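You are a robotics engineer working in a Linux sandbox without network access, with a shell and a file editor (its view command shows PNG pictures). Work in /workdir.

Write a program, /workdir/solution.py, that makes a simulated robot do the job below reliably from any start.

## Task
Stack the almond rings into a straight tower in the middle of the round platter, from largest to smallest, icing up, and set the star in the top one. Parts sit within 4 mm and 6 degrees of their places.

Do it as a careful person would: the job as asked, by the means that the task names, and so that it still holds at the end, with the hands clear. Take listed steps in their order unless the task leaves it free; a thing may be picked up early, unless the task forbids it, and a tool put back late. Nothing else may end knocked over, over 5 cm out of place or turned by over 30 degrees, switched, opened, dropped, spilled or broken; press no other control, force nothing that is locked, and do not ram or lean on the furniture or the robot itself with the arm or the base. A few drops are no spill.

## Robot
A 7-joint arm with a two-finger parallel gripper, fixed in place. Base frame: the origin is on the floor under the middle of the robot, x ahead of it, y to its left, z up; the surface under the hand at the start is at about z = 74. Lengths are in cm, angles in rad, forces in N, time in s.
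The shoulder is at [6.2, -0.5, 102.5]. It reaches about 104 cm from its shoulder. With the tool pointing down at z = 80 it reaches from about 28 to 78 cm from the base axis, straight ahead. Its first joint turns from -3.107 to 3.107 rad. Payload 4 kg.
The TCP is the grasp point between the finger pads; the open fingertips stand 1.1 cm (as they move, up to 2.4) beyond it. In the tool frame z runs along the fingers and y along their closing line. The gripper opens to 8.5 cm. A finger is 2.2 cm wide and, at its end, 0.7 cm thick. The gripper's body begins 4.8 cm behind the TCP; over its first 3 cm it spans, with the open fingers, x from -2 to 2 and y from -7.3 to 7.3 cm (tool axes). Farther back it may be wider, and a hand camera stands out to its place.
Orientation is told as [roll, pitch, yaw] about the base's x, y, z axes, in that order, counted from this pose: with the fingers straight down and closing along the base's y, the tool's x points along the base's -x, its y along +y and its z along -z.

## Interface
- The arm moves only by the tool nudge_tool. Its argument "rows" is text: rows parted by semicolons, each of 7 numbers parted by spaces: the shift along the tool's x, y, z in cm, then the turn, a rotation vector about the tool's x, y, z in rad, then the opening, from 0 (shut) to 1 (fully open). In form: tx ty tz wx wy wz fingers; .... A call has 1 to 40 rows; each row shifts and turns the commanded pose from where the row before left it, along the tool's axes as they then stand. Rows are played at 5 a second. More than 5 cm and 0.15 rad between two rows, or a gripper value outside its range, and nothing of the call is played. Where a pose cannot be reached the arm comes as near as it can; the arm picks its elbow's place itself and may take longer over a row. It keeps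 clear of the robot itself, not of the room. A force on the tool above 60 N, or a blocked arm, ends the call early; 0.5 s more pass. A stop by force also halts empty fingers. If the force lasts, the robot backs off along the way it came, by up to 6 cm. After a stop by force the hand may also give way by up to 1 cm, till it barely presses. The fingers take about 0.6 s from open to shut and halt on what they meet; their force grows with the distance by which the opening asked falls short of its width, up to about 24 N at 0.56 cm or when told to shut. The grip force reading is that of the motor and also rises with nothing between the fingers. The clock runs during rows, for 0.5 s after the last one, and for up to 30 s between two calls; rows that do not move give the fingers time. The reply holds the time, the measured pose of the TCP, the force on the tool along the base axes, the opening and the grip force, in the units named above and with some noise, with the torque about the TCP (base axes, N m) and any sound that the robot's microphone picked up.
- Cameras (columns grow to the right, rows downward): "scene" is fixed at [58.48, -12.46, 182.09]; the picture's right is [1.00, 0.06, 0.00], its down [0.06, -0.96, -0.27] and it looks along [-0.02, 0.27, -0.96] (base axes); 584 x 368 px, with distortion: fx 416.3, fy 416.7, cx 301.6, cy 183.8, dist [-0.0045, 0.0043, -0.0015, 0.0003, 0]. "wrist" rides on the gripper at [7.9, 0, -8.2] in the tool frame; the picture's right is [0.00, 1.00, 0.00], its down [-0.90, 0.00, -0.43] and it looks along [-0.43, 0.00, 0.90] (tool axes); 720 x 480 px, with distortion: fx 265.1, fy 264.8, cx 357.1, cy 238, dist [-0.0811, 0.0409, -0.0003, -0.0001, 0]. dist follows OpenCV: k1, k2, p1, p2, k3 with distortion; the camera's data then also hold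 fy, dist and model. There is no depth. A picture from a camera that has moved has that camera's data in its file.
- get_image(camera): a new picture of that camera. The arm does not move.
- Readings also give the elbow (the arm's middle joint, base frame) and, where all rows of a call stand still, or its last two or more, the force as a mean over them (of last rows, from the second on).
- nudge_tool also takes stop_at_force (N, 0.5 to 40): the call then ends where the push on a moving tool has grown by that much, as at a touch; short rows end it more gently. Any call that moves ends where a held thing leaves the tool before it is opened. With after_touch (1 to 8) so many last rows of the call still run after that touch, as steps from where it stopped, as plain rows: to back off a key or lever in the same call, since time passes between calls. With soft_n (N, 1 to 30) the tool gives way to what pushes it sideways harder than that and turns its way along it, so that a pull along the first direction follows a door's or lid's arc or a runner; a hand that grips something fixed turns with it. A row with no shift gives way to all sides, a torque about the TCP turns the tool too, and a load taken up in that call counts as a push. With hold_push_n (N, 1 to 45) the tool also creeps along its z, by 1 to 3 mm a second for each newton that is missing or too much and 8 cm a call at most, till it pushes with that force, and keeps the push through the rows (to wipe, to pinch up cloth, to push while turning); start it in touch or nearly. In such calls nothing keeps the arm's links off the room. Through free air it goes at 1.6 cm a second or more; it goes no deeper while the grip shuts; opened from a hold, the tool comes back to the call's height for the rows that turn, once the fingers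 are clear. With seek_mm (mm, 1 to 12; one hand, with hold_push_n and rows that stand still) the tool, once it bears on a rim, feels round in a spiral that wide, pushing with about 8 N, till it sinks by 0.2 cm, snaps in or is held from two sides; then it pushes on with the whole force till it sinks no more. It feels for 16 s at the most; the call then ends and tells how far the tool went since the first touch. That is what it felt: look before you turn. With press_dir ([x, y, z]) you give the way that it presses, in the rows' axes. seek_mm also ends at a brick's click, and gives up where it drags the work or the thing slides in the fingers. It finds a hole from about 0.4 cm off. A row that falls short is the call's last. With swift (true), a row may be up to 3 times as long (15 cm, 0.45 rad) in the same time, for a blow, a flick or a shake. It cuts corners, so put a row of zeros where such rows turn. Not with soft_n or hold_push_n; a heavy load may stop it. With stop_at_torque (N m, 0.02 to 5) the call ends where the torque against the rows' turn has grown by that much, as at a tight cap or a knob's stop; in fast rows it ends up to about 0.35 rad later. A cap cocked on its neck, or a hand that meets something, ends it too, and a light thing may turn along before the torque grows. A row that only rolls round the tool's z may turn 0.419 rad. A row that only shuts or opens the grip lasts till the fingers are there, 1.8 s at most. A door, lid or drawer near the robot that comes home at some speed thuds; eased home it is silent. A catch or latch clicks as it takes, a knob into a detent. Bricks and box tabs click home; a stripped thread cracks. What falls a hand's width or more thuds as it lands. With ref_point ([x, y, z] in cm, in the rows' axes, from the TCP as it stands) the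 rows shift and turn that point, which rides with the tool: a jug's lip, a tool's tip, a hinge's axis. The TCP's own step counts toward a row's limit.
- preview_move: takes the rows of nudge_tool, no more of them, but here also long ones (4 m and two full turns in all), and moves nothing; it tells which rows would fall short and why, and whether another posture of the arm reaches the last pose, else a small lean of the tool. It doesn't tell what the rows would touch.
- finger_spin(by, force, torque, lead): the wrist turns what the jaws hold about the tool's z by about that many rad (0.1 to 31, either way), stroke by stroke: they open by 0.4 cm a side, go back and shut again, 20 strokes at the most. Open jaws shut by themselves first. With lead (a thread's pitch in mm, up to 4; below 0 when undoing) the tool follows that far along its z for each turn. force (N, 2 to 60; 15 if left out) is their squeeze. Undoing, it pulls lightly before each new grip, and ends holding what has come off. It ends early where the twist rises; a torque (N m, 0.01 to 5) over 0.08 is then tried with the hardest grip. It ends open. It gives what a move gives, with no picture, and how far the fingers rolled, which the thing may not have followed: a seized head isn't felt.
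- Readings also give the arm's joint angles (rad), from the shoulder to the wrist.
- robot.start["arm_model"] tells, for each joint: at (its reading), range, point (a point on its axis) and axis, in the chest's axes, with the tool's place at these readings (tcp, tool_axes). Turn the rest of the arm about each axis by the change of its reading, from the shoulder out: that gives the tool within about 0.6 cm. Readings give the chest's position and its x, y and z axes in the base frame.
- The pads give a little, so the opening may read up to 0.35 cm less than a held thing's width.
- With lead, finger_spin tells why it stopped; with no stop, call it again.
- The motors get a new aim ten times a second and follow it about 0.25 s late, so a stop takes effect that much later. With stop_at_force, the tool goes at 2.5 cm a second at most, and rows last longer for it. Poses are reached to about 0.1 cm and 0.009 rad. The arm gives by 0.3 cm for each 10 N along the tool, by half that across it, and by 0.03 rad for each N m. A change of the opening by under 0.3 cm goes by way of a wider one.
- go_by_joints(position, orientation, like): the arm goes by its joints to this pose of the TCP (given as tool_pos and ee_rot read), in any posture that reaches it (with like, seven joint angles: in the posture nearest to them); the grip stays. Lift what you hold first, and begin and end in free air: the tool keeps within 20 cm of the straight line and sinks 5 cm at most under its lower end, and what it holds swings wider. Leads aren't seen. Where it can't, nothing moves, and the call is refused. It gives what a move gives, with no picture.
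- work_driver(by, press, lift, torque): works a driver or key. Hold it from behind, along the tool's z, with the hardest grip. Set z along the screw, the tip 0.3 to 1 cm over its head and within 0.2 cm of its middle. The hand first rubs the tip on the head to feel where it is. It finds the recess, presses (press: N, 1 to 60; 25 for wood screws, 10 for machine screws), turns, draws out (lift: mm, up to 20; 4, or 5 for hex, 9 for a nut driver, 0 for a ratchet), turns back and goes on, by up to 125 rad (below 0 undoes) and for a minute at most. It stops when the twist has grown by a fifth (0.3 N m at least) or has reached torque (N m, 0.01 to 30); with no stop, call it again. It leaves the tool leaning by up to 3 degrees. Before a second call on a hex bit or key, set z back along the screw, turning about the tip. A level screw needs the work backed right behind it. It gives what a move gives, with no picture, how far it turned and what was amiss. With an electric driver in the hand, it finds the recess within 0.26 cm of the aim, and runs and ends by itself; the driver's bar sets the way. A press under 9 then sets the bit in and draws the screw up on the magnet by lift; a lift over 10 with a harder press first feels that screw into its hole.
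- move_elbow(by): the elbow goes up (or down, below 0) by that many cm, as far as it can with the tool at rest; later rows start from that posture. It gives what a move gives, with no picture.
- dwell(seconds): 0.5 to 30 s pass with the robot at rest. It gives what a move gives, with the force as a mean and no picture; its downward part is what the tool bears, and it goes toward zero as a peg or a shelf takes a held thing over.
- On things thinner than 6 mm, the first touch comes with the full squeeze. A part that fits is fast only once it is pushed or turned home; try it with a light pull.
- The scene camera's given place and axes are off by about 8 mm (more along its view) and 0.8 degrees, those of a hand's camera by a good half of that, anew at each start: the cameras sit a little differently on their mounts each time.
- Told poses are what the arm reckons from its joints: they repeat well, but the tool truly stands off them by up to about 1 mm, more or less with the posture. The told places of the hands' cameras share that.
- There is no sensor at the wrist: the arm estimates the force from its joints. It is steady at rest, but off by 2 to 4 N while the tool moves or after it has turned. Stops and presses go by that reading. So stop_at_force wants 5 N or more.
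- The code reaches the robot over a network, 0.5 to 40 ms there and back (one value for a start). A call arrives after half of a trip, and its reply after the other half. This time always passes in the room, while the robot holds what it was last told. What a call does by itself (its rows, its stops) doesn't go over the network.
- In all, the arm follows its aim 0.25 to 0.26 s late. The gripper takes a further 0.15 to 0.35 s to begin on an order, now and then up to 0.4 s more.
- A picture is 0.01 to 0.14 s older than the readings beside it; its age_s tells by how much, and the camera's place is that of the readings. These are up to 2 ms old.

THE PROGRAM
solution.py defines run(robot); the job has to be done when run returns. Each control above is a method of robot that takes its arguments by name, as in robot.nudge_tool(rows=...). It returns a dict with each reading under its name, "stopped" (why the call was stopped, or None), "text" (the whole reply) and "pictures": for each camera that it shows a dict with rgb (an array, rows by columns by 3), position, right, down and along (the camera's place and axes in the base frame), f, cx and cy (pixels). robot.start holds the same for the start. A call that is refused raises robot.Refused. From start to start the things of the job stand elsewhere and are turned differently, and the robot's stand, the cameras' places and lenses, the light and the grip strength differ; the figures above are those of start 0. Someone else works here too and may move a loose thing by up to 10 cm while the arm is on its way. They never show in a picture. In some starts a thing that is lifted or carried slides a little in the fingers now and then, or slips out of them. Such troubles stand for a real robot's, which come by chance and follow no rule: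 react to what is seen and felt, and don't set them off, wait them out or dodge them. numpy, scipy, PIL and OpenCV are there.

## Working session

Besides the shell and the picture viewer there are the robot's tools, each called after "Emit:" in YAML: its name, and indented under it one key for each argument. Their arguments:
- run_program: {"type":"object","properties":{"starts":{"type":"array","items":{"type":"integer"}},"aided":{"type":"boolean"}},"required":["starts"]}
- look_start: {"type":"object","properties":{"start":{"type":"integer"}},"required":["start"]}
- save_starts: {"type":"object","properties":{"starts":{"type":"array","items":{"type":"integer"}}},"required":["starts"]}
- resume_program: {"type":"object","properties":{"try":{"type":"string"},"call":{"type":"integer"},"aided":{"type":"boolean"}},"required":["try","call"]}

Start 0 reads:
time: 0.0
tool_pos: [45.11, 28.37, 100.97]
ee_rot: [0.0, 0.0, 0.0]
contact_force: [0.0, 0.0, 0.0]
wrist_torque: [0.0, 0.0, 0.0]
gripper_width: 8.53
grasp_force: 0.1
joint angles: [0.476, 0.457, -0.234, 1.396, 0.106, 1.299, 2.426]
elbow: [22.68, 7.98, 140.29]
chest position: [0.0, 0.01, 102.47]
chest axes: [[1.0, 0.0004, 0.0], [-0.0004, 1.0, 0.0], [0.0, 0.0, 1.0]]
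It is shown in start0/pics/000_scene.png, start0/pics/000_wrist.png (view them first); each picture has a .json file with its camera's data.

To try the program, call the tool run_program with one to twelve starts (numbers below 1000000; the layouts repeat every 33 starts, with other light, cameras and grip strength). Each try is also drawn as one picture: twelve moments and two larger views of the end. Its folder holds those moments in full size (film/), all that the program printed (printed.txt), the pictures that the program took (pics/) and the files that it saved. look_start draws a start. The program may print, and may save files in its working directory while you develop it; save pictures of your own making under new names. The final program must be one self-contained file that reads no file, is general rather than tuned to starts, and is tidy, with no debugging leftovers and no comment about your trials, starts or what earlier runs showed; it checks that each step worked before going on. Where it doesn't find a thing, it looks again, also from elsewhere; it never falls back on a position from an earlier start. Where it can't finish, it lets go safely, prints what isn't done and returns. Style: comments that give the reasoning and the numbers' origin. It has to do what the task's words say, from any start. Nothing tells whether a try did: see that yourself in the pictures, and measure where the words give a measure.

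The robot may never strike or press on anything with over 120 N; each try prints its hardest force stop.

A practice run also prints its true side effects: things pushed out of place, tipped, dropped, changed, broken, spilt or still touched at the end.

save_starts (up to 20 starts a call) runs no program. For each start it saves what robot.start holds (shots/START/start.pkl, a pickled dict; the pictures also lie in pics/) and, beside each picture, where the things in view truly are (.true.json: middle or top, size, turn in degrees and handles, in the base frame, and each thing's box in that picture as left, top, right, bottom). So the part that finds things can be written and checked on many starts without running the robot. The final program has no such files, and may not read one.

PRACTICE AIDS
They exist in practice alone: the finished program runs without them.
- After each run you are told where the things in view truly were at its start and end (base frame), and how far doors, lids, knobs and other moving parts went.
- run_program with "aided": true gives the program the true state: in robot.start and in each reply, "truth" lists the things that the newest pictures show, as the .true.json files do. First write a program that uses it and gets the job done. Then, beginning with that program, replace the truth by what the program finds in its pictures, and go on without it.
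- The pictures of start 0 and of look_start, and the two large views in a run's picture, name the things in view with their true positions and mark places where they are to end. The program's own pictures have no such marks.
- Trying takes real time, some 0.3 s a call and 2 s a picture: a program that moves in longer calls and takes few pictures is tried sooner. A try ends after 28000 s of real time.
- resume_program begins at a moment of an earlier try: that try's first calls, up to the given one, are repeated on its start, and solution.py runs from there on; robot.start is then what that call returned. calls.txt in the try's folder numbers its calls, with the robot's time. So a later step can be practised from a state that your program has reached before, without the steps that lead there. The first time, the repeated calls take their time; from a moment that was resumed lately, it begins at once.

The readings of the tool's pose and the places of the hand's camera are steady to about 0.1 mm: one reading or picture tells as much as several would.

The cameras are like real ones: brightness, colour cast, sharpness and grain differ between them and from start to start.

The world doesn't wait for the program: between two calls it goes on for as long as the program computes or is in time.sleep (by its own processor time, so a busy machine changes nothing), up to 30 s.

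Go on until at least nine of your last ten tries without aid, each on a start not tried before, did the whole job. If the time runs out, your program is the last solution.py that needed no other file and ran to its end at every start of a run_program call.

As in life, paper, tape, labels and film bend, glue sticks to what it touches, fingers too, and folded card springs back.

```bash
cd /workdir; ls -laR . | head -50; cat start0/pics/*.json; nproc; python3 -c "import cv2, scipy, numpy; print(cv2.__version__, scipy.__version__, numpy.__version__)"
```

```text
.:
total 16
drwxr-xr-x  4 agent agent 4096 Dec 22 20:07 .
drwxr-xr-x 22 root  root  4096 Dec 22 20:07 ..
drwxr-xr-x  2 agent agent 4096 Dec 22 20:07 pics
drwxr-xr-x  3 agent agent 4096 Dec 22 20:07 start0

./pics:
total 8
drwxr-xr-x 2 agent agent 4096 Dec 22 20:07 .
drwxr-xr-x 4 agent agent 4096 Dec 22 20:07 ..

./start0:
total 12
drwxr-xr-x 3 agent agent 4096 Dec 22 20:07 .
drwxr-xr-x 4 agent agent 4096 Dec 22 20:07 ..
drwxr-xr-x 2 agent agent 4096 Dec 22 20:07 pics

./start0/pics:
total 944
drwxr-xr-x 2 agent agent   4096 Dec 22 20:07 .
drwxr-xr-x 3 agent agent   4096 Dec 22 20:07 ..
-rw-r--r-- 1 agent agent    275 Jan  1  1970 000_scene.json
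-rw-r--r-- 1 agent agent 376111 Jan  1  1970 000_scene.png
-rw-r--r-- 1 agent agent    272 Jan  1  1970 000_wrist.json
-rw-r--r-- 1 agent agent 569769 Jan  1  1970 000_wrist.png
{"position": [58.48, -12.46, 182.09], "right": [0.9982, 0.0597, 0.0], "down": [0.0574, -0.9599, -0.2744], "along": [-0.0164, 0.2739, -0.9616], "f": 416.3, "cx": 301.6, "cy": 183.8, "fy": 416.7, "dist": [-0.0045, 0.0043, -0.0015, 0.0003, 0], "model": "radial", "age_s": 0.088}{"position": [37.36, 28.37, 109.21], "right": [-0.0007, 1.0, 0.0008], "down": [0.9014, 0.0003, 0.4331], "along": [0.4331, 0.001, -0.9014], "f": 265.1, "cx": 357.1, "cy": 238.0, "fy": 264.8, "dist": [-0.0811, 0.0409, -0.0003, -0.0001, 0], "model": "radial", "age_s": 0.017}2
4.12.0 1.16.1 2.3.5
```

View /workdir/start0/pics/000_scene.png

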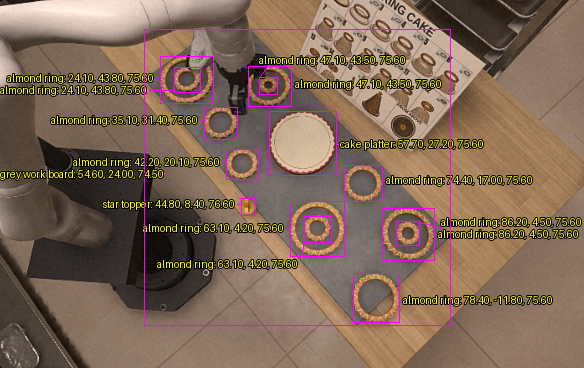

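View /workdir/start0/pics/000_wrist.png

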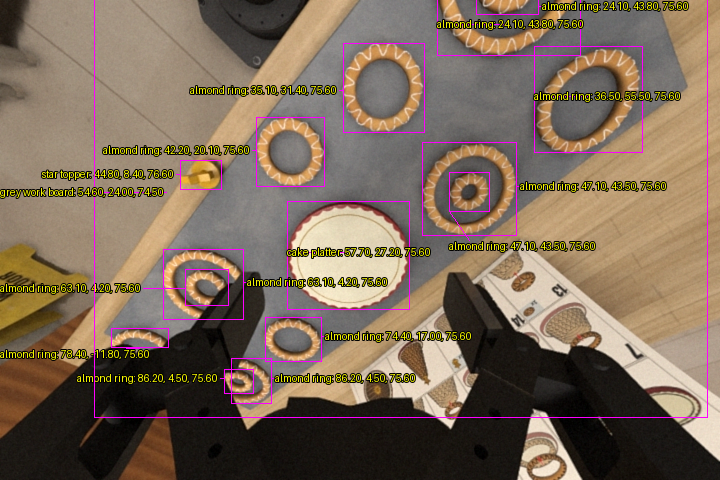

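Emit:
save_starts:
  starts: [0,1,2,3,4,5,6,7,8,9,10,11,12,13,14,15,16,17,18,19]

```text
shots/0: start.pkl, pics/000_scene.true.json, pics/000_wrist.true.json
shots/1: start.pkl, pics/000_scene.true.json, pics/000_wrist.true.json
shots/2: start.pkl, pics/000_scene.true.json, pics/000_wrist.true.json
shots/3: start.pkl, pics/000_scene.true.json, pics/000_wrist.true.json
shots/4: start.pkl, pics/000_scene.true.json, pics/000_wrist.true.json
shots/5: start.pkl, pics/000_scene.true.json, pics/000_wrist.true.json
shots/6: start.pkl, pics/000_scene.true.json, pics/000_wrist.true.json
shots/7: start.pkl, pics/000_scene.true.json, pics/000_wrist.true.json
shots/8: start.pkl, pics/000_scene.true.json, pics/000_wrist.true.json
shots/9: start.pkl, pics/000_scene.true.json, pics/000_wrist.true.json
shots/10: start.pkl, pics/000_scene.true.json, pics/000_wrist.true.json
shots/11: start.pkl, pics/000_scene.true.json, pics/000_wrist.true.json
shots/12: start.pkl, pics/000_scene.true.json, pics/000_wrist.true.json
shots/13: start.pkl, pics/000_scene.true.json, pics/000_wrist.true.json
shots/14: start.pkl, pics/000_scene.true.json, pics/000_wrist.true.json
shots/15: start.pkl, pics/000_scene.true.json, pics/000_wrist.true.json
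shots/16: start.pkl, pics/000_scene.true.json, pics/000_wrist.true.json
shots/17: start.pkl, pics/000_scene.true.json, pics/000_wrist.true.json
shots/18: start.pkl, pics/000_scene.true.json, pics/000_wrist.true.json
shots/19: start.pkl, pics/000_scene.true.json, pics/000_wrist.true.json
```

Emit:
look_start:
  start: 1

```text
time: 0.0
tool_pos: [45.73, 4.96, 102.76]
ee_rot: [0.0, 0.0, 0.0]
contact_force: [0.0, 0.0, 0.0]
wrist_torque: [0.0, 0.0, 0.0]
gripper_width: 8.51
grasp_force: 0.1
joint angles: [-0.639, 0.449, -1.121, 1.614, 0.414, 1.34, 2.604]
elbow: [19.7, -11.29, 140.59]
chest position: [-0.01, -0.0, 102.47]
chest axes: [[1.0, 0.0004, 0.0], [-0.0004, 1.0, 0.0], [0.0, 0.0, 1.0]]
pictures: runs/002_start1/pics/000_scene.png, runs/002_start1/pics/000_wrist.png
```

```bash
cd /workdir; ls -R shots/0 runs; cat shots/0/pics/000_scene.true.json; echo; python3 -c "
import pickle
s=pickle.load(open('shots/0/start.pkl','rb'))
for k,v in s.items():
    if k=='pictures':
        for c,p in v.items(): print(c,{a:(b if a!='rgb' else b.shape) for a,b in p.items()})
    else: print(k,repr(v))
"
```

```text
runs:
002_start1

runs/002_start1:
pics

runs/002_start1/pics:
000_scene.json
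000_scene.png
000_wrist.json
000_wrist.png

shots/0:
pics
start.pkl

shots/0/pics:
000_scene.json
000_scene.png
000_scene.true.json
000_wrist.json
000_wrist.png
000_wrist.true.json
{"time_s": 0.0, "things": [{"name": "cake platter", "centre": [57.7, 27.2, 75.6], "size": [18.0, 18.0, 1.2], "yaw": -45.0, "tilt": 0, "foot_top_z": [75.0, 76.2], "box": [269, 111, 336, 175]}, {"name": "almond ring", "centre": [24.1, 43.8, 75.6], "size": [14.6, 14.6, 1.2], "yaw": -45.0, "tilt": 0, "foot_top_z": [75.0, 76.2], "box": [160, 56, 213, 103]}, {"name": "almond ring", "centre": [63.1, 4.2, 75.6], "size": [13.8, 13.8, 1.2], "yaw": -8.0, "tilt": 0, "foot_top_z": [75.0, 76.2], "box": [290, 201, 344, 256]}, {"name": "almond ring", "centre": [86.2, 4.5, 75.6], "size": [13.0, 13.0, 1.2], "yaw": 29.0, "tilt": 0, "foot_top_z": [75.0, 76.2], "box": [382, 208, 434, 260]}, {"name": "almond ring", "centre": [47.1, 43.5, 75.6], "size": [12.2, 12.2, 1.2], "yaw": 66.0, "tilt": 0, "foot_top_z": [75.0, 76.2], "box": [248, 66, 291, 106]}, {"name": "almond ring", "centre": [78.4, -11.8, 75.6], "size": [11.4, 11.4, 1.2], "yaw": 67.0, "tilt": 0, "foot_top_z": [75.0, 76.2], "box": [353, 273, 399, 322]}, {"name": "almond ring", "centre": [36.5, 55.5, 75.6], "size": [10.6, 10.6, 1.2], "yaw": 140.0, "tilt": 0, "foot_top_z": [75.0, 76.2]}, {"name": "almond ring", "centre": [74.4, 17.0, 75.6], "size": [9.8, 9.8, 1.2], "yaw": 177.0, "tilt": 0, "foot_top_z": [75.0, 76.2], "box": [344, 165, 382, 201]}, {"name": "almond ring", "centre": [35.1, 31.4, 75.6], "size": [9.0, 9.0, 1.2], "yaw": -146.0, "tilt": 0, "foot_top_z": [75.0, 76.2], "box": [204, 107, 237, 139]}, {"name": "almond ring", "centre": [42.2, 20.1, 75.6], "size": [8.2, 8.2, 1.2], "yaw": -109.0, "tilt": 0, "foot_top_z": [75.0, 76.2], "box": [226, 149, 258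, 179]}, {"name": "almond ring", "centre": [24.1, 43.8, 75.6], "size": [7.4, 7.4, 1.2], "yaw": -72.0, "tilt": 0, "foot_top_z": [75.0, 76.2], "box": [174, 67, 200, 92]}, {"name": "almond ring", "centre": [63.1, 4.2, 75.6], "size": [6.6, 6.6, 1.2], "yaw": -35.0, "tilt": 0, "foot_top_z": [75.0, 76.2], "box": [304, 216, 331, 242]}, {"name": "almond ring", "centre": [86.2, 4.5, 75.6], "size": [5.8, 5.8, 1.2], "yaw": 2.0, "tilt": 0, "foot_top_z": [75.0, 76.2], "box": [396, 221, 419, 245]}, {"name": "almond ring", "centre": [47.1, 43.5, 75.6], "size": [5.0, 5.0, 1.2], "yaw": 39.0, "tilt": 0, "foot_top_z": [75.0, 76.2], "box": [259, 77, 277, 94]}, {"name": "star topper", "centre": [44.8, 8.4, 76.6], "size": [3.8, 3.8, 5.3], "yaw": 95.0, "tilt": 0, "foot_top_z": [74.0, 79.3], "box": [241, 198, 255, 215]}, {"name": "grey work board", "centre": [54.6, 24.0, 74.5], "size": [88.0, 33.0, 1.0], "yaw": -45.0, "tilt": 0, "foot_top_z": [74.0, 75.0], "box": [144, 29, 450, 325]}]}
stopped None
text 'time: 0.0\ntool_pos: [45.11, 28.37, 100.97]\nee_rot: [0.0, 0.0, 0.0]\ncontact_force: [0.0, 0.0, 0.0]\nwrist_torque: [0.0, 0.0, 0.0]\ngripper_width: 8.53\ngrasp_force: 0.1\njoint angles: [0.476, 0.457, -0.234, 1.396, 0.106, 1.299, 2.426]\nelbow: [22.68, 7.98, 140.29]\nchest position: [0.0, 0.01, 102.47]\nchest axes: [[1.0, 0.0004, 0.0], [-0.0004, 1.0, 0.0], [0.0, 0.0, 1.0]]'
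time 0.0
tool_pos [45.11, 28.37, 100.97]
ee_rot [0.0, 0.0, 0.0]
contact_force [0.0, 0.0, 0.0]
wrist_torque [0.0, 0.0, 0.0]
gripper_width 8.53
grasp_force 0.1
joint angles [0.476, 0.457, -0.234, 1.396, 0.106, 1.299, 2.426]
elbow [22.68, 7.98, 140.29]
chest position [0.0, 0.01, 102.47]
chest axes [[1.0, 0.0004, 0.0], [-0.0004, 1.0, 0.0], [0.0, 0.0, 1.0]]
scene {'position': array([ 58.48, -12.46, 182.09]), 'right': array([0.9982, 0.0597, 0.    ]), 'down': array([ 0.0574, -0.9599, -0.2744]), 'along': array([-0.0164,  0.2739, -0.9616]), 'f': 416.3, 'cx': 301.6, 'cy': 183.8, 'fy': 416.7, 'dist': array([-0.0045,  0.0043, -0.0015,  0.0003,  0.    ]), 'model': 'radial', 'age_s': 0.088, 'rgb': (368, 584, 3)}
wrist {'position': array([ 37.36,  28.37, 109.21]), 'right': array([-7.e-04,  1.e+00,  8.e-04]), 'down': array([9.014e-01, 3.000e-04, 4.331e-01]), 'along': array([ 0.4331,  0.001 , -0.9014]), 'f': 265.1, 'cx': 357.1, 'cy': 238.0, 'fy': 264.8, 'dist': array([-0.0811,  0.0409, -0.0003, -0.0001,  0.    ]), 'model': 'radial', 'age_s': 0.017, 'rgb': (480, 720, 3)}
arm_model {'at': [0.47578, 0.45745, -0.23475, 1.39714, 0.10699, 1.29852, 2.42618], 'range': [[-3.05433, 3.05433], [-2.19911, 2.19911], [-3.05433, 3.05433], [0.03491, 2.53073], [-3.05433, 3.05433], [-2.04204, 2.04204], [-3.05433, 3.05433]], 'point': [[6.0, 0.0, -12.84], [6.25, -0.48, 0.0], [14.8, 3.21, 18.87], [22.66, 7.96, 37.81], [37.41, 21.62, 32.29], [45.1, 28.33, 29.45], [45.1, 28.35, 12.71]], 'axis': [[0.0, 0.0, 1.0], [-0.458, 0.889, 0.0], [-0.3927, -0.2023, -0.8972], [-0.6309, 0.769, 0.1027], [-0.727, -0.6322, 0.268], [-0.6562, 0.7546, -0.0002], [-0.0008, -0.0004, 1.0]], 'slides': [False, False, False, False, False, False, False], 'tcp': [45.11, 28.36, -1.5], 'tool_axes': [[-1.0, -0.0004, -0.0008], [-0.0004, 1.0, 0.0004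], [0.0008, 0.0004, -1.0]]}
```

View /workdir/runs/002_start1/pics/000_scene.png

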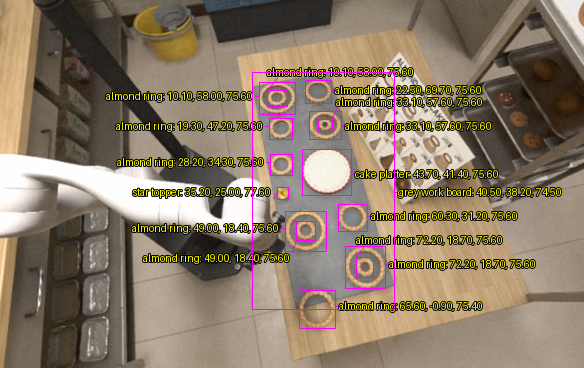

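View /workdir/runs/002_start1/pics/000_wrist.png

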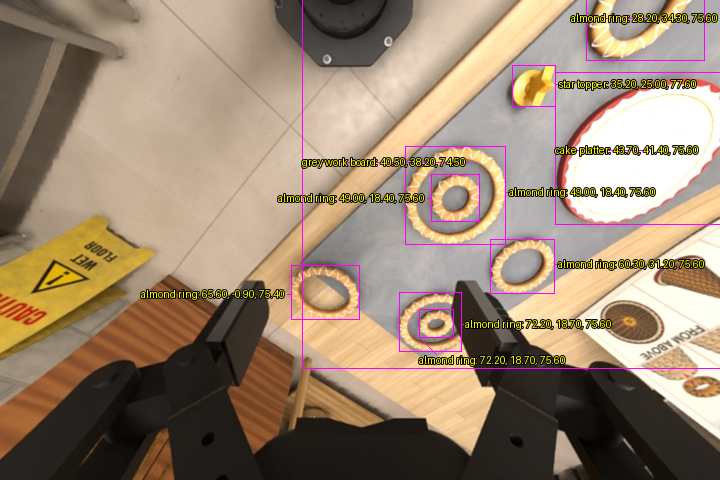

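Emit:
save_starts:
  starts: [20,21,22,23,24,25,26,27,28,29,30,31,32]

```text
shots/20: start.pkl, pics/000_scene.true.json, pics/000_wrist.true.json
shots/21: start.pkl, pics/000_scene.true.json, pics/000_wrist.true.json
shots/22: start.pkl, pics/000_scene.true.json, pics/000_wrist.true.json
shots/23: start.pkl, pics/000_scene.true.json, pics/000_wrist.true.json
shots/24: start.pkl, pics/000_scene.true.json, pics/000_wrist.true.json
shots/25: start.pkl, pics/000_scene.true.json, pics/000_wrist.true.json
shots/26: start.pkl, pics/000_scene.true.json, pics/000_wrist.true.json
shots/27: start.pkl, pics/000_scene.true.json, pics/000_wrist.true.json
shots/28: start.pkl, pics/000_scene.true.json, pics/000_wrist.true.json
shots/29: start.pkl, pics/000_scene.true.json, pics/000_wrist.true.json
shots/30: start.pkl, pics/000_scene.true.json, pics/000_wrist.true.json
shots/31: start.pkl, pics/000_scene.true.json, pics/000_wrist.true.json
shots/32: start.pkl, pics/000_scene.true.json, pics/000_wrist.true.json
```

```bash
cd /workdir; python3 -c "
import json,pickle,numpy as np
for s in range(20):
    d={}
    for c in ['scene','wrist']:
        for t in json.load(open(f'shots/{s}/pics/000_{c}.true.json'))['things']:
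            d[(t['name'],t['size'][0])]=t
    st=pickle.load(open(f'shots/{s}/start.pkl','rb'))
    print('==',s,st['tool_pos'],st['ee_rot'],st['chest position'],st['pictures']['scene']['position'],st['pictures']['scene']['f'],st['pictures']['wrist']['f'], st['pictures']['scene']['rgb'].shape)
    if s<6:
      for k,t in d.items(): print('  ',t['name'],t['centre'],t['size'],t['yaw'],t['tilt'],t['foot_top_z'], round(np.hypot(*t['centre'][:2]),1))
    else:
      print('   n',len(d),[ (t['name'][:5],t['centre'],t['size'],t['yaw'],t['tilt']) for k,t in d.items() if t['name']!='almond ring' or t['tilt']>0])
"
```

```text
== 0 [45.11, 28.37, 100.97] [0.0, 0.0, 0.0] [0.0, 0.01, 102.47] [ 58.48 -12.46 182.09] 416.3 265.1 (368, 584, 3)
   cake platter [57.7, 27.2, 75.6] [18.0, 18.0, 1.2] -45.0 0 [75.0, 76.2] 63.8
   almond ring [24.1, 43.8, 75.6] [14.6, 14.6, 1.2] -45.0 0 [75.0, 76.2] 50.0
   almond ring [63.1, 4.2, 75.6] [13.8, 13.8, 1.2] -8.0 0 [75.0, 76.2] 63.2
   almond ring [86.2, 4.5, 75.6] [13.0, 13.0, 1.2] 29.0 0 [75.0, 76.2] 86.3
   almond ring [47.1, 43.5, 75.6] [12.2, 12.2, 1.2] 66.0 0 [75.0, 76.2] 64.1
   almond ring [78.4, -11.8, 75.6] [11.4, 11.4, 1.2] 67.0 0 [75.0, 76.2] 79.3
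   almond ring [36.5, 55.5, 75.6] [10.6, 10.6, 1.2] 140.0 0 [75.0, 76.2] 66.4
   almond ring [74.4, 17.0, 75.6] [9.8, 9.8, 1.2] 177.0 0 [75.0, 76.2] 76.3
   almond ring [35.1, 31.4, 75.6] [9.0, 9.0, 1.2] -146.0 0 [75.0, 76.2] 47.1
   almond ring [42.2, 20.1, 75.6] [8.2, 8.2, 1.2] -109.0 0 [75.0, 76.2] 46.7
   almond ring [24.1, 43.8, 75.6] [7.4, 7.4, 1.2] -72.0 0 [75.0, 76.2] 50.0
   almond ring [63.1, 4.2, 75.6] [6.6, 6.6, 1.2] -35.0 0 [75.0, 76.2] 63.2
   almond ring [86.2, 4.5, 75.6] [5.8, 5.8, 1.2] 2.0 0 [75.0, 76.2] 86.3
   almond ring [47.1, 43.5, 75.6] [5.0, 5.0, 1.2] 39.0 0 [75.0, 76.2] 64.1
   star topper [44.8, 8.4, 76.6] [3.8, 3.8, 5.3] 95.0 0 [74.0, 79.3] 45.6
   grey work board [54.6, 24.0, 74.5] [88.0, 33.0, 1.0] -45.0 0 [74.0, 75.0] 59.6
== 1 [45.73, 4.96, 102.76] [0.0, 0.0, 0.0] [-0.01, -0.0, 102.47] [ 59.86  -0.44 181.58] 310.1 265.1 (368, 584, 3)
   cake platter [43.7, 41.4, 75.6] [18.0, 18.0, 1.2] -45.0 0 [75.0, 76.2] 60.2
   almond ring [10.1, 58.0, 75.6] [14.6, 14.6, 1.2] -45.0 0 [75.0, 76.2] 58.9
   almond ring [49.0, 18.4, 75.6] [13.8, 13.8, 1.2] -8.0 0 [75.0, 76.2] 52.3
   almond ring [72.2, 18.7, 75.6] [13.0, 13.0, 1.2] 29.0 0 [75.0, 76.2] 74.6
   almond ring [33.1, 57.6, 75.6] [12.2, 12.2, 1.2] 66.0 0 [75.0, 76.2] 66.4
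   almond ring [65.6, -0.9, 75.4] [11.4, 11.4, 1.2] -8.0 8 [73.7, 77.1] 65.6
   almond ring [22.5, 69.7, 75.6] [10.6, 10.6, 1.2] 140.0 0 [75.0, 76.2] 73.2
   almond ring [60.3, 31.2, 75.6] [9.8, 9.8, 1.2] 177.0 0 [75.0, 76.2] 67.9
   almond ring [19.3, 47.2, 75.6] [9.0, 9.0, 1.2] 141.0 0 [75.0, 76.2] 51.0
   almond ring [28.2, 34.3, 75.6] [8.2, 8.2, 1.2] -109.0 0 [75.0, 76.2] 44.4
   almond ring [10.1, 58.0, 75.6] [7.4, 7.4, 1.2] -72.0 0 [75.0, 76.2] 58.9
   almond ring [49.0, 18.4, 75.6] [6.6, 6.6, 1.2] -35.0 0 [75.0, 76.2] 52.3
   almond ring [72.2, 18.7, 75.6] [5.8, 5.8, 1.2] 2.0 0 [75.0, 76.2] 74.6
   almond ring [33.1, 57.6, 75.6] [5.0, 5.0, 1.2] 39.0 0 [75.0, 76.2] 66.4
   star topper [35.2, 25.0, 77.6] [3.8, 3.8, 5.3] 174.0 0 [75.0, 80.3] 43.2
   grey work board [40.5, 38.2, 74.5] [88.0, 33.0, 1.0] -45.0 0 [74.0, 75.0] 55.7
== 2 [16.29, 43.01, 105.07] [0.002, 0.0, 0.002] [0.0, 0.01, 102.5] [ 28.95  -3.21 183.38] 411.7 265.1 (368, 584, 3)
   cake platter [40.3, 35.7, 75.6] [18.0, 18.0, 1.2] -46.0 0 [75.0, 76.2] 53.8
   almond ring [7.1, 53.0, 75.6] [14.6, 14.6, 1.2] -46.0 0 [75.0, 76.2] 53.5
   almond ring [45.2, 12.6, 75.6] [13.8, 13.8, 1.2] -9.0 0 [75.0, 76.2] 46.9
   almond ring [68.3, 12.3, 75.6] [13.0, 13.0, 1.2] 28.0 0 [75.0, 76.2] 69.4
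   almond ring [30.1, 52.1, 75.6] [12.2, 12.2, 1.2] 65.0 0 [75.0, 76.2] 60.2
   almond ring [61.3, -6.9, 75.4] [11.4, 11.4, 1.2] -127.0 9 [73.9, 77.0] 61.7
   almond ring [19.7, 64.4, 75.6] [10.6, 10.6, 1.2] 139.0 0 [75.0, 76.2] 67.3
   almond ring [57.7, 26.5, 75.6] [9.8, 9.8, 1.2] -74.0 0 [75.0, 76.2] 63.5
   almond ring [17.8, 40.4, 75.6] [9.0, 9.0, 1.2] -147.0 0 [75.0, 76.2] 44.1
   almond ring [24.6, 28.9, 75.6] [8.2, 8.2, 1.2] -110.0 0 [75.0, 76.2] 38.0
   almond ring [7.1, 53.0, 75.6] [7.4, 7.4, 1.2] -73.0 0 [75.0, 76.2] 53.5
   almond ring [45.2, 12.6, 75.6] [6.6, 6.6, 1.2] -36.0 0 [75.0, 76.2] 46.9
   almond ring [68.3, 12.3, 75.6] [5.8, 5.8, 1.2] 1.0 0 [75.0, 76.2] 69.4
   almond ring [30.1, 52.1, 75.6] [5.0, 5.0, 1.2] 38.0 0 [75.0, 76.2] 60.2
   star topper [29.5, 18.3, 77.6] [3.8, 3.8, 5.3] 178.0 0 [75.0, 80.3] 34.7
   grey work board [37.1, 32.5, 74.5] [88.0, 33.0, 1.0] -46.0 0 [74.0, 75.0] 49.3
== 3 [36.61, 27.82, 101.82] [-0.002, 0.0, 0.0] [-0.01, 0.0, 102.49] [ 16.44   7.02 218.93] 507.6 265.1 (368, 584, 3)
   cake platter [57.6, 33.2, 75.6] [18.0, 18.0, 1.2] -44.0 0 [75.0, 76.2] 66.5
   almond ring [23.7, 49.2, 75.6] [14.6, 14.6, 1.2] -44.0 0 [75.0, 76.2] 54.6
   almond ring [63.4, 10.4, 75.6] [13.8, 13.8, 1.2] -7.0 0 [75.0, 76.2] 64.2
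   almond ring [86.5, 11.1, 75.6] [13.0, 13.0, 1.2] 30.0 0 [75.0, 76.2] 87.2
   almond ring [46.7, 49.3, 75.6] [12.2, 12.2, 1.2] 67.0 0 [75.0, 76.2] 67.9
   almond ring [76.7, -2.2, 75.6] [11.4, 11.4, 1.2] -149.0 0 [75.0, 76.2] 76.7
   almond ring [35.9, 61.1, 75.6] [10.6, 10.6, 1.2] 141.0 0 [75.0, 76.2] 70.9
   almond ring [74.5, 23.3, 75.6] [9.8, 9.8, 1.2] 178.0 0 [75.0, 76.2] 78.1
   almond ring [34.9, 37.0, 75.6] [9.0, 9.0, 1.2] -145.0 0 [75.0, 76.2] 50.9
   almond ring [43.9, 22.8, 75.6] [8.2, 8.2, 1.2] 23.0 0 [75.0, 76.2] 49.5
   almond ring [23.7, 49.2, 75.6] [7.4, 7.4, 1.2] -71.0 0 [75.0, 76.2] 54.6
   almond ring [63.4, 10.4, 75.6] [6.6, 6.6, 1.2] -34.0 0 [75.0, 76.2] 64.2
   almond ring [86.5, 11.1, 75.6] [5.8, 5.8, 1.2] 3.0 0 [75.0, 76.2] 87.2
   almond ring [46.7, 49.3, 75.6] [5.0, 5.0, 1.2] 40.0 0 [75.0, 76.2] 67.9
   star topper [51.2, 17.9, 77.6] [3.8, 3.8, 5.3] -44.0 0 [75.0, 80.3] 54.2
   grey work board [54.5, 30.0, 74.5] [88.0, 33.0, 1.0] -44.0 0 [74.0, 75.0] 62.2
== 4 [42.47, -2.95, 109.54] [0.0, 0.0, 0.0] [-0.0, -0.01, 102.48] [ 19.99 -42.93 185.25] 435.1 265.1 (368, 584, 3)
   cake platter [49.7, -22.0, 75.6] [18.0, 18.0, 1.2] -91.0 0 [75.0, 76.2] 54.4
   almond ring [38.2, 13.7, 75.6] [14.6, 14.6, 1.2] -91.0 0 [75.0, 76.2] 40.6
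   almond ring [36.9, -41.8, 75.6] [13.8, 13.8, 1.2] -54.0 0 [75.0, 76.2] 55.8
   almond ring [53.1, -58.3, 75.6] [13.0, 13.0, 1.2] -17.0 0 [75.0, 76.2] 78.9
   almond ring [54.0, -3.1, 75.6] [12.2, 12.2, 1.2] 20.0 0 [75.0, 76.2] 54.1
   almond ring [36.1, -58.3, 75.6] [11.4, 11.4, 1.2] 57.0 0 [75.0, 76.2] 68.6
   almond ring [55.2, 12.9, 75.6] [10.6, 10.6, 1.2] 94.0 0 [75.0, 76.2] 56.7
   almond ring [53.9, -41.1, 75.6] [9.8, 9.8, 1.2] 131.0 0 [75.0, 76.2] 67.8
   almond ring [37.0, -2.8, 75.6] [9.0, 9.0, 1.2] 168.0 0 [75.0, 76.2] 37.1
   almond ring [33.8, -15.8, 75.6] [8.2, 8.2, 1.2] -155.0 0 [75.0, 76.2] 37.3
   almond ring [38.2, 13.7, 75.6] [7.4, 7.4, 1.2] -118.0 0 [75.0, 76.2] 40.6
   almond ring [36.9, -41.8, 75.6] [6.6, 6.6, 1.2] -81.0 0 [75.0, 76.2] 55.8
   almond ring [53.1, -58.3, 75.6] [5.8, 5.8, 1.2] -44.0 0 [75.0, 76.2] 78.9
   almond ring [54.0, -3.1, 75.6] [5.0, 5.0, 1.2] -7.0 0 [75.0, 76.2] 54.1
   star topper [31.1, -26.0, 77.6] [3.8, 3.8, 5.3] 27.0 0 [75.0, 80.3] 40.5
   grey work board [45.2, -22.0, 74.5] [88.0, 33.0, 1.0] -91.0 0 [74.0, 75.0] 50.3
== 5 [41.7, 6.55, 107.42] [0.0, 0.002, -0.002] [0.02, 0.0, 102.47] [ 21.11  -8.06 219.49] 507.6 265.1 (368, 584, 3)
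   cake platter [46.7, 30.8, 75.6] [18.0, 18.0, 1.2] -44.0 0 [75.0, 76.2] 55.9
   almond ring [12.7, 46.6, 75.6] [14.6, 14.6, 1.2] -44.0 0 [75.0, 76.2] 48.3
   almond ring [52.5, 7.9, 75.6] [13.8, 13.8, 1.2] -7.0 0 [75.0, 76.2] 53.1
   almond ring [75.6, 8.7, 75.6] [13.0, 13.0, 1.2] 30.0 0 [75.0, 76.2] 76.1
   almond ring [35.7, 46.8, 75.6] [12.2, 12.2, 1.2] 67.0 0 [75.0, 76.2] 58.9
   almond ring [65.1, -5.7, 75.6] [11.4, 11.4, 1.2] 56.0 0 [75.0, 76.2] 65.3
   almond ring [24.8, 58.6, 75.6] [10.6, 10.6, 1.2] 141.0 0 [75.0, 76.2] 63.6
   almond ring [63.5, 20.9, 75.6] [9.8, 9.8, 1.2] 178.0 0 [75.0, 76.2] 66.9
   almond ring [23.9, 34.5, 75.6] [9.0, 9.0, 1.2] -145.0 0 [75.0, 76.2] 42.0
   almond ring [33.0, 21.2, 75.6] [8.2, 8.2, 1.2] -35.0 0 [75.0, 76.2] 39.2
   almond ring [12.7, 46.6, 75.6] [7.4, 7.4, 1.2] -71.0 0 [75.0, 76.2] 48.3
   almond ring [52.5, 7.9, 75.6] [6.6, 6.6, 1.2] -34.0 0 [75.0, 76.2] 53.1
   almond ring [75.6, 8.7, 75.6] [5.8, 5.8, 1.2] 3.0 0 [75.0, 76.2] 76.1
   almond ring [35.7, 46.8, 75.6] [5.0, 5.0, 1.2] 40.0 0 [75.0, 76.2] 58.9
   star topper [36.6, 13.0, 77.6] [3.8, 3.8, 5.3] 155.0 0 [75.0, 80.3] 38.8
   grey work board [43.6, 27.5, 74.5] [88.0, 33.0, 1.0] -44.0 0 [74.0, 75.0] 51.5
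== 6 [37.94, 18.43, 101.44] [0.0, 0.0, 0.0] [0.01, 0.02, 102.49] [ 51.88   4.88 184.89] 360.2 265.1 (368, 584, 3)
   n 16 [('cake ', [52.4, 38.2, 75.6], [18.0, 18.0, 1.2], -46.0, 0), ('star ', [42.2, 20.8, 77.6], [3.8, 3.8, 5.3], -143.0, 0), ('grey ', [49.2, 35.1, 74.5], [88.0, 33.0, 1.0], -46.0, 0)]
== 7 [44.96, 16.19, 99.58] [0.0, 0.0, -0.002] [0.01, 0.0, 102.5] [ 32.93  -4.33 219.55] 507.6 265.1 (368, 584, 3)
   n 16 [('cake ', [46.0, 38.9, 75.6], [18.0, 18.0, 1.2], -45.0, 0), ('star ', [38.0, 26.0, 77.6], [3.8, 3.8, 5.3], 146.0, 0), ('grey ', [42.8, 35.7, 74.5], [88.0, 33.0, 1.0], -45.0, 0)]
== 8 [42.92, 16.57, 105.58] [0.0, 0.0, 0.0] [-0.0, 0.0, 102.48] [ 19.09 -15.62 187.34] 507.6 265.1 (368, 584, 3)
   n 16 [('cake ', [54.9, -7.2, 75.6], [18.0, 18.0, 1.2], -90.0, 0), ('star ', [32.4, -14.1, 76.6], [3.8, 3.8, 5.3], -1.0, 0), ('grey ', [50.4, -7.2, 74.5], [88.0, 33.0, 1.0], -90.0, 0)]
== 9 [54.04, 5.75, 100.95] [0.0, 0.0, 0.0] [-0.0, -0.01, 102.48] [ 15.22  23.47 182.43] 382.0 265.1 (368, 584, 3)
   n 16 [('cake ', [58.1, 25.6, 75.6], [18.0, 18.0, 1.2], -44.0, 0), ('star ', [51.6, 10.3, 77.6], [3.8, 3.8, 5.3], -44.0, 0), ('grey ', [55.0, 22.4, 74.5], [88.0, 33.0, 1.0], -44.0, 0)]
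== 10 [48.39, -14.77, 101.64] [0.0, 0.0, 0.0] [0.02, 0.01, 102.46] [  -2.94 -122.39  160.27] 507.6 265.1 (368, 584, 3)
   n 16 [('cake ', [50.0, -15.0, 75.6], [18.0, 18.0, 1.2], -90.0, 0), ('star ', [29.9, 5.6, 77.6], [3.8, 3.8, 5.3], 37.0, 0), ('grey ', [45.5, -15.0, 74.5], [88.0, 33.0, 1.0], -90.0, 0)]
== 11 [23.53, 39.51, 98.81] [0.001, 0.0, 0.0] [0.01, 0.0, 102.48] [ 39.88  15.02 187.98] 368.7 265.1 (368, 584, 3)
   n 16 [('cake ', [55.0, 36.6, 75.6], [18.0, 18.0, 1.2], -45.0, 0), ('star ', [48.9, 24.7, 77.6], [3.8, 3.8, 5.3], -133.0, 0), ('grey ', [51.8, 33.4, 74.5], [88.0, 33.0, 1.0], -45.0, 0)]
== 12 [43.55, 32.53, 106.57] [0.0, -0.002, 0.0] [0.01, 0.02, 102.49] [-19.3   38.02 164.05] 384.3 265.1 (368, 584, 3)
   n 16 [('cake ', [53.0, 37.8, 75.6], [18.0, 18.0, 1.2], -46.0, 0), ('star ', [40.1, 18.7, 76.6], [3.8, 3.8, 5.3], 95.0, 0), ('grey ', [49.8, 34.7, 74.5], [88.0, 33.0, 1.0], -46.0, 0)]
== 13 [42.6, 17.24, 105.77] [0.0, 0.0, 0.0] [0.0, 0.0, 102.48] [ 12.82  34.75 180.11] 364.8 265.1 (368, 584, 3)
   n 16 [('cake ', [55.4, 34.5, 75.6], [18.0, 18.0, 1.2], -45.0, 0), ('star ', [42.1, 15.6, 76.6], [3.8, 3.8, 5.3], -113.0, 0), ('grey ', [52.2, 31.3, 74.5], [88.0, 33.0, 1.0], -45.0, 0)]
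== 14 [10.12, 45.91, 102.73] [0.0, 0.0, 0.0] [0.0, -0.0, 102.48] [ 37.13  -2.6  182.63] 383.1 265.1 (368, 584, 3)
   n 16 [('cake ', [41.6, 34.3, 75.6], [18.0, 18.0, 1.2], -44.0, 0), ('star ', [32.2, 19.5, 77.6], [3.8, 3.8, 5.3], -131.0, 0), ('grey ', [38.5, 31.1, 74.5], [88.0, 33.0, 1.0], -44.0, 0)]
== 15 [18.18, 42.26, 99.61] [0.0, 0.0, 0.002] [0.01, -0.0, 102.49] [ 18.06  41.54 182.01] 342.4 265.1 (368, 584, 3)
   n 16 [('cake ', [56.6, 35.4, 75.6], [18.0, 18.0, 1.2], -45.0, 0), ('star ', [47.3, 19.5, 77.6], [3.8, 3.8, 5.3], -87.0, 0), ('grey ', [53.4, 32.2, 74.5], [88.0, 33.0, 1.0], -45.0, 0)]
== 16 [40.41, 10.86, 109.71] [0.003, 0.0, 0.0] [0.02, 0.0, 102.48] [  7.55  42.23 181.06] 341.5 265.1 (368, 584, 3)
   n 16 [('cake ', [46.1, 36.3, 75.6], [18.0, 18.0, 1.2], -45.0, 0), ('star ', [39.3, 21.1, 77.6], [3.8, 3.8, 5.3], -45.0, 0), ('grey ', [42.9, 33.2, 74.5], [88.0, 33.0, 1.0], -45.0, 0)]
== 17 [26.62, 45.24, 99.84] [0.0, 0.0, 0.0] [0.02, -0.01, 102.48] [ 10.9   30.68 186.88] 460.6 265.1 (368, 584, 3)
   n 16 [('cake ', [42.4, 42.4, 75.6], [18.0, 18.0, 1.2], -45.0, 0), ('star ', [33.6, 24.0, 77.6], [3.8, 3.8, 5.3], -132.0, 0), ('grey ', [39.2, 39.3, 74.5], [88.0, 33.0, 1.0], -45.0, 0)]
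== 18 [8.09, 45.22, 105.5] [0.002, -0.002, 0.002] [0.01, 0.0, 102.48] [ 12.23  13.86 182.32] 467.1 265.1 (368, 584, 3)
   n 15 [('cake ', [46.8, 38.5, 75.6], [18.0, 18.0, 1.2], -45.0, 0), ('star ', [38.9, 24.9, 77.6], [3.8, 3.8, 5.3], -171.0, 0)]
== 19 [50.97, -18.88, 101.56] [0.0, 0.0, 0.0] [0.0, 0.0, 102.49] [-24.47  95.27 218.93] 507.6 265.1 (368, 584, 3)
   n 16 [('cake ', [48.9, -1.0, 75.6], [18.0, 18.0, 1.2], -89.0, 0), ('star ', [33.1, -5.8, 77.6], [3.8, 3.8, 5.3], 123.0, 0), ('grey ', [44.4, -1.1, 74.5], [88.0, 33.0, 1.0], -89.0, 0)]
```

```bash
cd /workdir; cat > lay.py <<'E'
import json,pickle,numpy as np,cv2
def truth(s):
    d={}
    for c in ['scene','wrist']:
        for t in json.load(open(f'shots/{s}/pics/000_{c}.true.json'))['things']:
            d[(t['name'],t['size'][0])]=t
    return d
if __name__=='__main__':
  for s in range(33):
    d=truth(s)
    p=d[('cake platter',18.0)]
    a=np.radians(p['yaw']);R=np.array([[np.cos(a),np.sin(a)],[-np.sin(a),np.cos(a)]])
    out=[]
    for k,t in d.items():
        if k[0]=='almond ring' and k[1]>8 or k[0]=='star topper':
            l=R@(np.array(t['centre'][:2])-p['centre'][:2])
            out.append(f"{k[1]}:({l[0]:.0f},{l[1]:.0f}){'T%d'%t['tilt'] if t['tilt'] else ''}{'z%.1f'%t['centre'][2] if t['centre'][2] not in (75.6,77.6) else ''}")
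    print(s,len(d),p['centre'],p['yaw'],'rmax %.0f rmin %.0f'%(max(np.hypot(*t['centre'][:2]) for t in d.values()),min(np.hypot(*t['centre'][:2]) for t in d.values())),' '.join(out))
  for c,name in (('scene','m_scene'),('wrist','m_wrist')):
    for part in range(3):
        ims=[cv2.resize(cv2.imread(f'shots/{s}/pics/000_{c}.png'),(584,368 if c=='scene' else 389)) for s in range(part*12,min(33,part*12+12))]
        while len(ims)<12: ims.append(ims[0]*0)
        cv2.imwrite(f'pics/{name}{part}.png',np.vstack([np.hstack(ims[i*3:i*3+3]) for i in range(4)]))
E
python3 lay.py
```

```text
0 16 [57.7, 27.2, 75.6] -45.0 rmax 86 rmin 46 14.6:(-35,-12) 13.8:(20,-12) 13.0:(36,4) 12.2:(-19,4) 11.4:(42,-13) 10.6:(-35,5) 9.8:(19,5) 9.0:(-19,-13) 8.2:(-6,-16) 3.8:(4,-22)z76.6
1 16 [43.7, 41.4, 75.6] -45.0 rmax 75 rmin 43 14.6:(-35,-12) 13.8:(20,-13) 13.0:(36,4) 12.2:(-19,4) 11.4:(45,-14)T8z75.4 10.6:(-35,5) 9.8:(19,5) 9.0:(-21,-13) 8.2:(-6,-16) 3.8:(6,-18)
2 16 [40.3, 35.7, 75.6] -46.0 rmax 69 rmin 35 14.6:(-36,-12) 13.8:(20,-13) 13.0:(36,4) 12.2:(-19,4) 11.4:(45,-14)T9z75.4 10.6:(-35,5) 9.8:(19,6) 9.0:(-19,-13) 8.2:(-6,-16) 3.8:(5,-20)
3 16 [57.6, 33.2, 75.6] -44.0 rmax 87 rmin 49 14.6:(-36,-12) 13.8:(20,-12) 13.0:(36,4) 12.2:(-19,4) 11.4:(38,-12) 10.6:(-35,5) 9.8:(19,5) 9.0:(-19,-13) 8.2:(-3,-17) 3.8:(6,-15)
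4 16 [49.7, -22.0, 75.6] -91.0 rmax 79 rmin 37 14.6:(-35,-12) 13.8:(20,-12) 13.0:(36,4) 12.2:(-19,4) 11.4:(37,-13) 10.6:(-35,5) 9.8:(19,5) 9.0:(-19,-13) 8.2:(-6,-16) 3.8:(4,-19)
5 16 [46.7, 30.8, 75.6] -44.0 rmax 76 rmin 39 14.6:(-35,-12) 13.8:(20,-12) 13.0:(36,4) 12.2:(-19,4) 11.4:(39,-13) 10.6:(-35,5) 9.8:(19,5) 9.0:(-19,-13) 8.2:(-3,-16) 3.8:(5,-20)
6 16 [52.4, 38.2, 75.6] -46.0 rmax 82 rmin 47 14.6:(-36,-12) 13.8:(20,-13) 13.0:(36,4) 12.2:(-19,4) 11.4:(36,-13) 10.6:(-35,5) 9.8:(19,4) 9.0:(-19,-13) 8.2:(-3,-15) 3.8:(5,-19)
7 16 [46.0, 38.9, 75.6] -45.0 rmax 76 rmin 44 14.6:(-35,-12) 13.8:(20,-13) 13.0:(36,4) 12.2:(-19,4) 11.4:(36,-13) 10.6:(-35,5) 9.8:(19,4) 9.0:(-21,-14) 8.2:(-6,-16) 3.8:(3,-15)
8 16 [54.9, -7.2, 75.6] -90.0 rmax 73 rmin 35 14.6:(-36,-12) 13.8:(20,-12) 13.0:(36,4) 12.2:(-19,4) 11.4:(36,-13) 10.6:(-34,9) 9.8:(19,5) 9.0:(-19,-13) 8.2:(-6,-16) 3.8:(7,-22)z76.6
9 16 [58.1, 25.6, 75.6] -44.0 rmax 87 rmin 46 14.6:(-36,-12) 13.8:(20,-13) 13.0:(36,4) 12.2:(-19,4) 11.4:(36,-13) 10.6:(-35,5) 9.8:(19,4) 9.0:(-19,-13) 8.2:(-6,-16) 3.8:(6,-16)
10 16 [50.0, -15.0, 75.6] -90.0 rmax 74 rmin 30 14.6:(-36,-12) 13.8:(20,-13) 13.0:(36,4) 12.2:(-19,4) 11.4:(36,-13) 10.6:(-35,5) 9.8:(20,7) 9.0:(-21,-10) 8.2:(-6,-16) 3.8:(-21,-20)
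11 16 [55.0, 36.6, 75.6] -45.0 rmax 84 rmin 49 14.6:(-36,-12) 13.8:(20,-13) 13.0:(36,4) 12.2:(-19,4) 11.4:(36,-13) 10.6:(-35,5) 9.8:(19,4) 9.0:(-19,-13) 8.2:(-6,-16) 3.8:(4,-13)
12 16 [53.0, 37.8, 75.6] -46.0 rmax 82 rmin 44 14.6:(-35,-12) 13.8:(20,-12) 13.0:(36,4) 12.2:(-19,4) 11.4:(37,-13) 10.6:(-35,5) 9.8:(19,5) 9.0:(-19,-13) 8.2:(-6,-16) 3.8:(5,-23)z76.6
13 16 [55.4, 34.5, 75.6] -45.0 rmax 85 rmin 45 14.6:(-35,-12) 13.8:(20,-13) 13.0:(36,4) 12.2:(-19,4) 11.4:(42,-12) 10.6:(-35,5) 9.8:(19,5) 9.0:(-20,-12) 8.2:(-6,-16) 3.8:(4,-23)z76.6
14 16 [41.6, 34.3, 75.6] -44.0 rmax 71 rmin 37 14.6:(-36,-12) 13.8:(20,-13) 13.0:(36,4) 12.2:(-19,4) 11.4:(36,-13) 10.6:(-35,5) 9.8:(19,4) 9.0:(-19,-13) 8.2:(-5,-16) 3.8:(4,-17)
15 16 [56.6, 35.4, 75.6] -45.0 rmax 86 rmin 50 14.6:(-35,-12) 13.8:(20,-13) 13.0:(36,4) 12.2:(-19,4) 11.4:(36,-13) 10.6:(-34,7) 9.8:(19,4) 9.0:(-19,-13) 8.2:(-6,-16) 3.8:(5,-18)
16 16 [46.1, 36.3, 75.6] -45.0 rmax 76 rmin 42 14.6:(-36,-12) 13.8:(20,-12) 13.0:(36,4) 12.2:(-19,4) 11.4:(38,-14) 10.6:(-35,5) 9.8:(19,5) 9.0:(-17,-15) 8.2:(-4,-17) 3.8:(6,-16)
17 16 [42.4, 42.4, 75.6] -45.0 rmax 74 rmin 41 14.6:(-35,-12) 13.8:(20,-12) 13.0:(36,4) 12.2:(-19,4) 11.4:(36,-13) 10.6:(-35,5) 9.8:(19,5) 9.0:(-19,-13) 8.2:(-6,-16) 3.8:(7,-19)
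18 15 [46.8, 38.5, 75.6] -45.0 rmax 77 rmin 44 14.6:(-35,-12) 13.8:(20,-13) 13.0:(36,4) 12.2:(-19,4) 11.4:(36,-13) 10.6:(-35,5) 9.8:(19,4) 9.0:(-20,-10) 8.2:(-6,-16) 3.8:(4,-15)
19 16 [48.9, -1.0, 75.6] -89.0 rmax 65 rmin 33 14.6:(-35,-12) 13.8:(20,-12) 13.0:(36,4) 12.2:(-19,4) 11.4:(37,-13) 10.6:(-35,5) 9.8:(19,5) 9.0:(-19,-12) 8.2:(-6,-16) 3.8:(5,-16)
20 15 [50.4, 40.7, 75.6] -45.0 rmax 81 rmin 46 14.6:(-35,-12) 13.8:(20,-12) 13.0:(36,4) 12.2:(-19,4) 11.4:(46,-14)T8z75.4 10.6:(-35,5) 9.8:(19,5) 9.0:(-19,-13) 8.2:(-6,-16) 3.8:(5,-20)
21 16 [49.3, 40.4, 75.6] -45.0 rmax 80 rmin 48 14.6:(-36,-12) 13.8:(20,-13) 13.0:(36,4) 12.2:(-19,4) 11.4:(42,-14) 10.6:(-35,5) 9.8:(19,4) 9.0:(-22,-14) 8.2:(-6,-16) 3.8:(6,-15)
22 16 [40.2, 36.6, 75.6] -46.0 rmax 70 rmin 38 14.6:(-35,-12) 13.8:(20,-12) 13.0:(36,4) 12.2:(-19,4) 11.4:(37,-13) 10.6:(-35,5) 9.8:(19,5) 9.0:(-19,-13) 8.2:(-3,-16) 3.8:(6,-16)
23 16 [41.5, 33.8, 75.6] -45.0 rmax 71 rmin 37 14.6:(-35,-12) 13.8:(20,-13) 13.0:(36,4) 12.2:(-19,4) 11.4:(36,-13) 10.6:(-35,5) 9.8:(19,4) 9.0:(-19,-13) 8.2:(-6,-16) 3.8:(6,-15)
24 16 [49.2, -16.1, 75.6] -90.0 rmax 77 rmin 35 14.6:(-36,-12) 13.8:(20,-13) 13.0:(36,4) 12.2:(-19,4) 11.4:(38,-14) 10.6:(-35,5) 9.8:(19,4) 9.0:(-19,-13) 8.2:(-6,-16) 3.8:(4,-20)
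25 15 [54.0, 37.7, 75.6] -44.0 rmax 84 rmin 49 14.6:(-35,-12) 13.8:(20,-13) 13.0:(36,4) 12.2:(-19,4) 11.4:(41,-15) 10.6:(-35,5) 9.8:(19,4) 9.0:(-19,-13) 8.2:(-6,-16) 3.8:(4,-16)
26 16 [49.5, 35.4, 75.6] -45.0 rmax 79 rmin 44 14.6:(-35,-12) 13.8:(20,-13) 13.0:(36,4) 12.2:(-19,4) 11.4:(44,-13) 10.6:(-34,8) 9.8:(19,7) 9.0:(-19,-13) 8.2:(-6,-16) 3.8:(4,-18)
27 16 [50.1, -16.2, 75.6] -91.0 rmax 75 rmin 27 14.6:(-35,-12) 13.8:(20,-12) 13.0:(36,4) 12.2:(-19,4) 11.4:(44,-13) 10.6:(-35,5) 9.8:(19,5) 9.0:(-19,-13) 8.2:(-6,-16) 3.8:(-17,-23)z76.6
28 16 [49.1, -8.4, 75.6] -89.0 rmax 70 rmin 33 14.6:(-36,-12) 13.8:(20,-13) 13.0:(36,4) 12.2:(-19,4) 11.4:(45,-13)T8z75.4 10.6:(-35,5) 9.8:(19,4) 9.0:(-19,-13) 8.2:(-6,-16) 3.8:(34,-19)
29 16 [52.8, 24.6, 75.6] -44.0 rmax 82 rmin 41 14.6:(-36,-12) 13.8:(20,-13) 13.0:(36,4) 12.2:(-19,4) 11.4:(41,-14) 10.6:(-35,5) 9.8:(19,4) 9.0:(-19,-13) 8.2:(-6,-16) 3.8:(4,-16)
30 16 [53.9, 36.7, 75.6] -45.0 rmax 84 rmin 44 14.6:(-35,-12) 13.8:(20,-12) 13.0:(36,4) 12.2:(-19,4) 11.4:(37,-13) 10.6:(-35,5) 9.8:(19,5) 9.0:(-21,-12) 8.2:(-6,-16) 3.8:(3,-22)z76.6
31 16 [50.4, -21.4, 75.6] -89.0 rmax 79 rmin 37 14.6:(-36,-12) 13.8:(20,-13) 13.0:(36,4) 12.2:(-19,4) 11.4:(43,-14) 10.6:(-35,5) 9.8:(19,4) 9.0:(-19,-13) 8.2:(-3,-16) 3.8:(6,-16)
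32 16 [62.5, 28.2, 75.6] -47.0 rmax 90 rmin 52 14.6:(-35,-12) 13.8:(20,-12) 13.0:(36,4) 12.2:(-19,4) 11.4:(37,-13) 10.6:(-36,4) 9.8:(19,6) 9.0:(-21,-12) 8.2:(-6,-16) 3.8:(5,-18)
```

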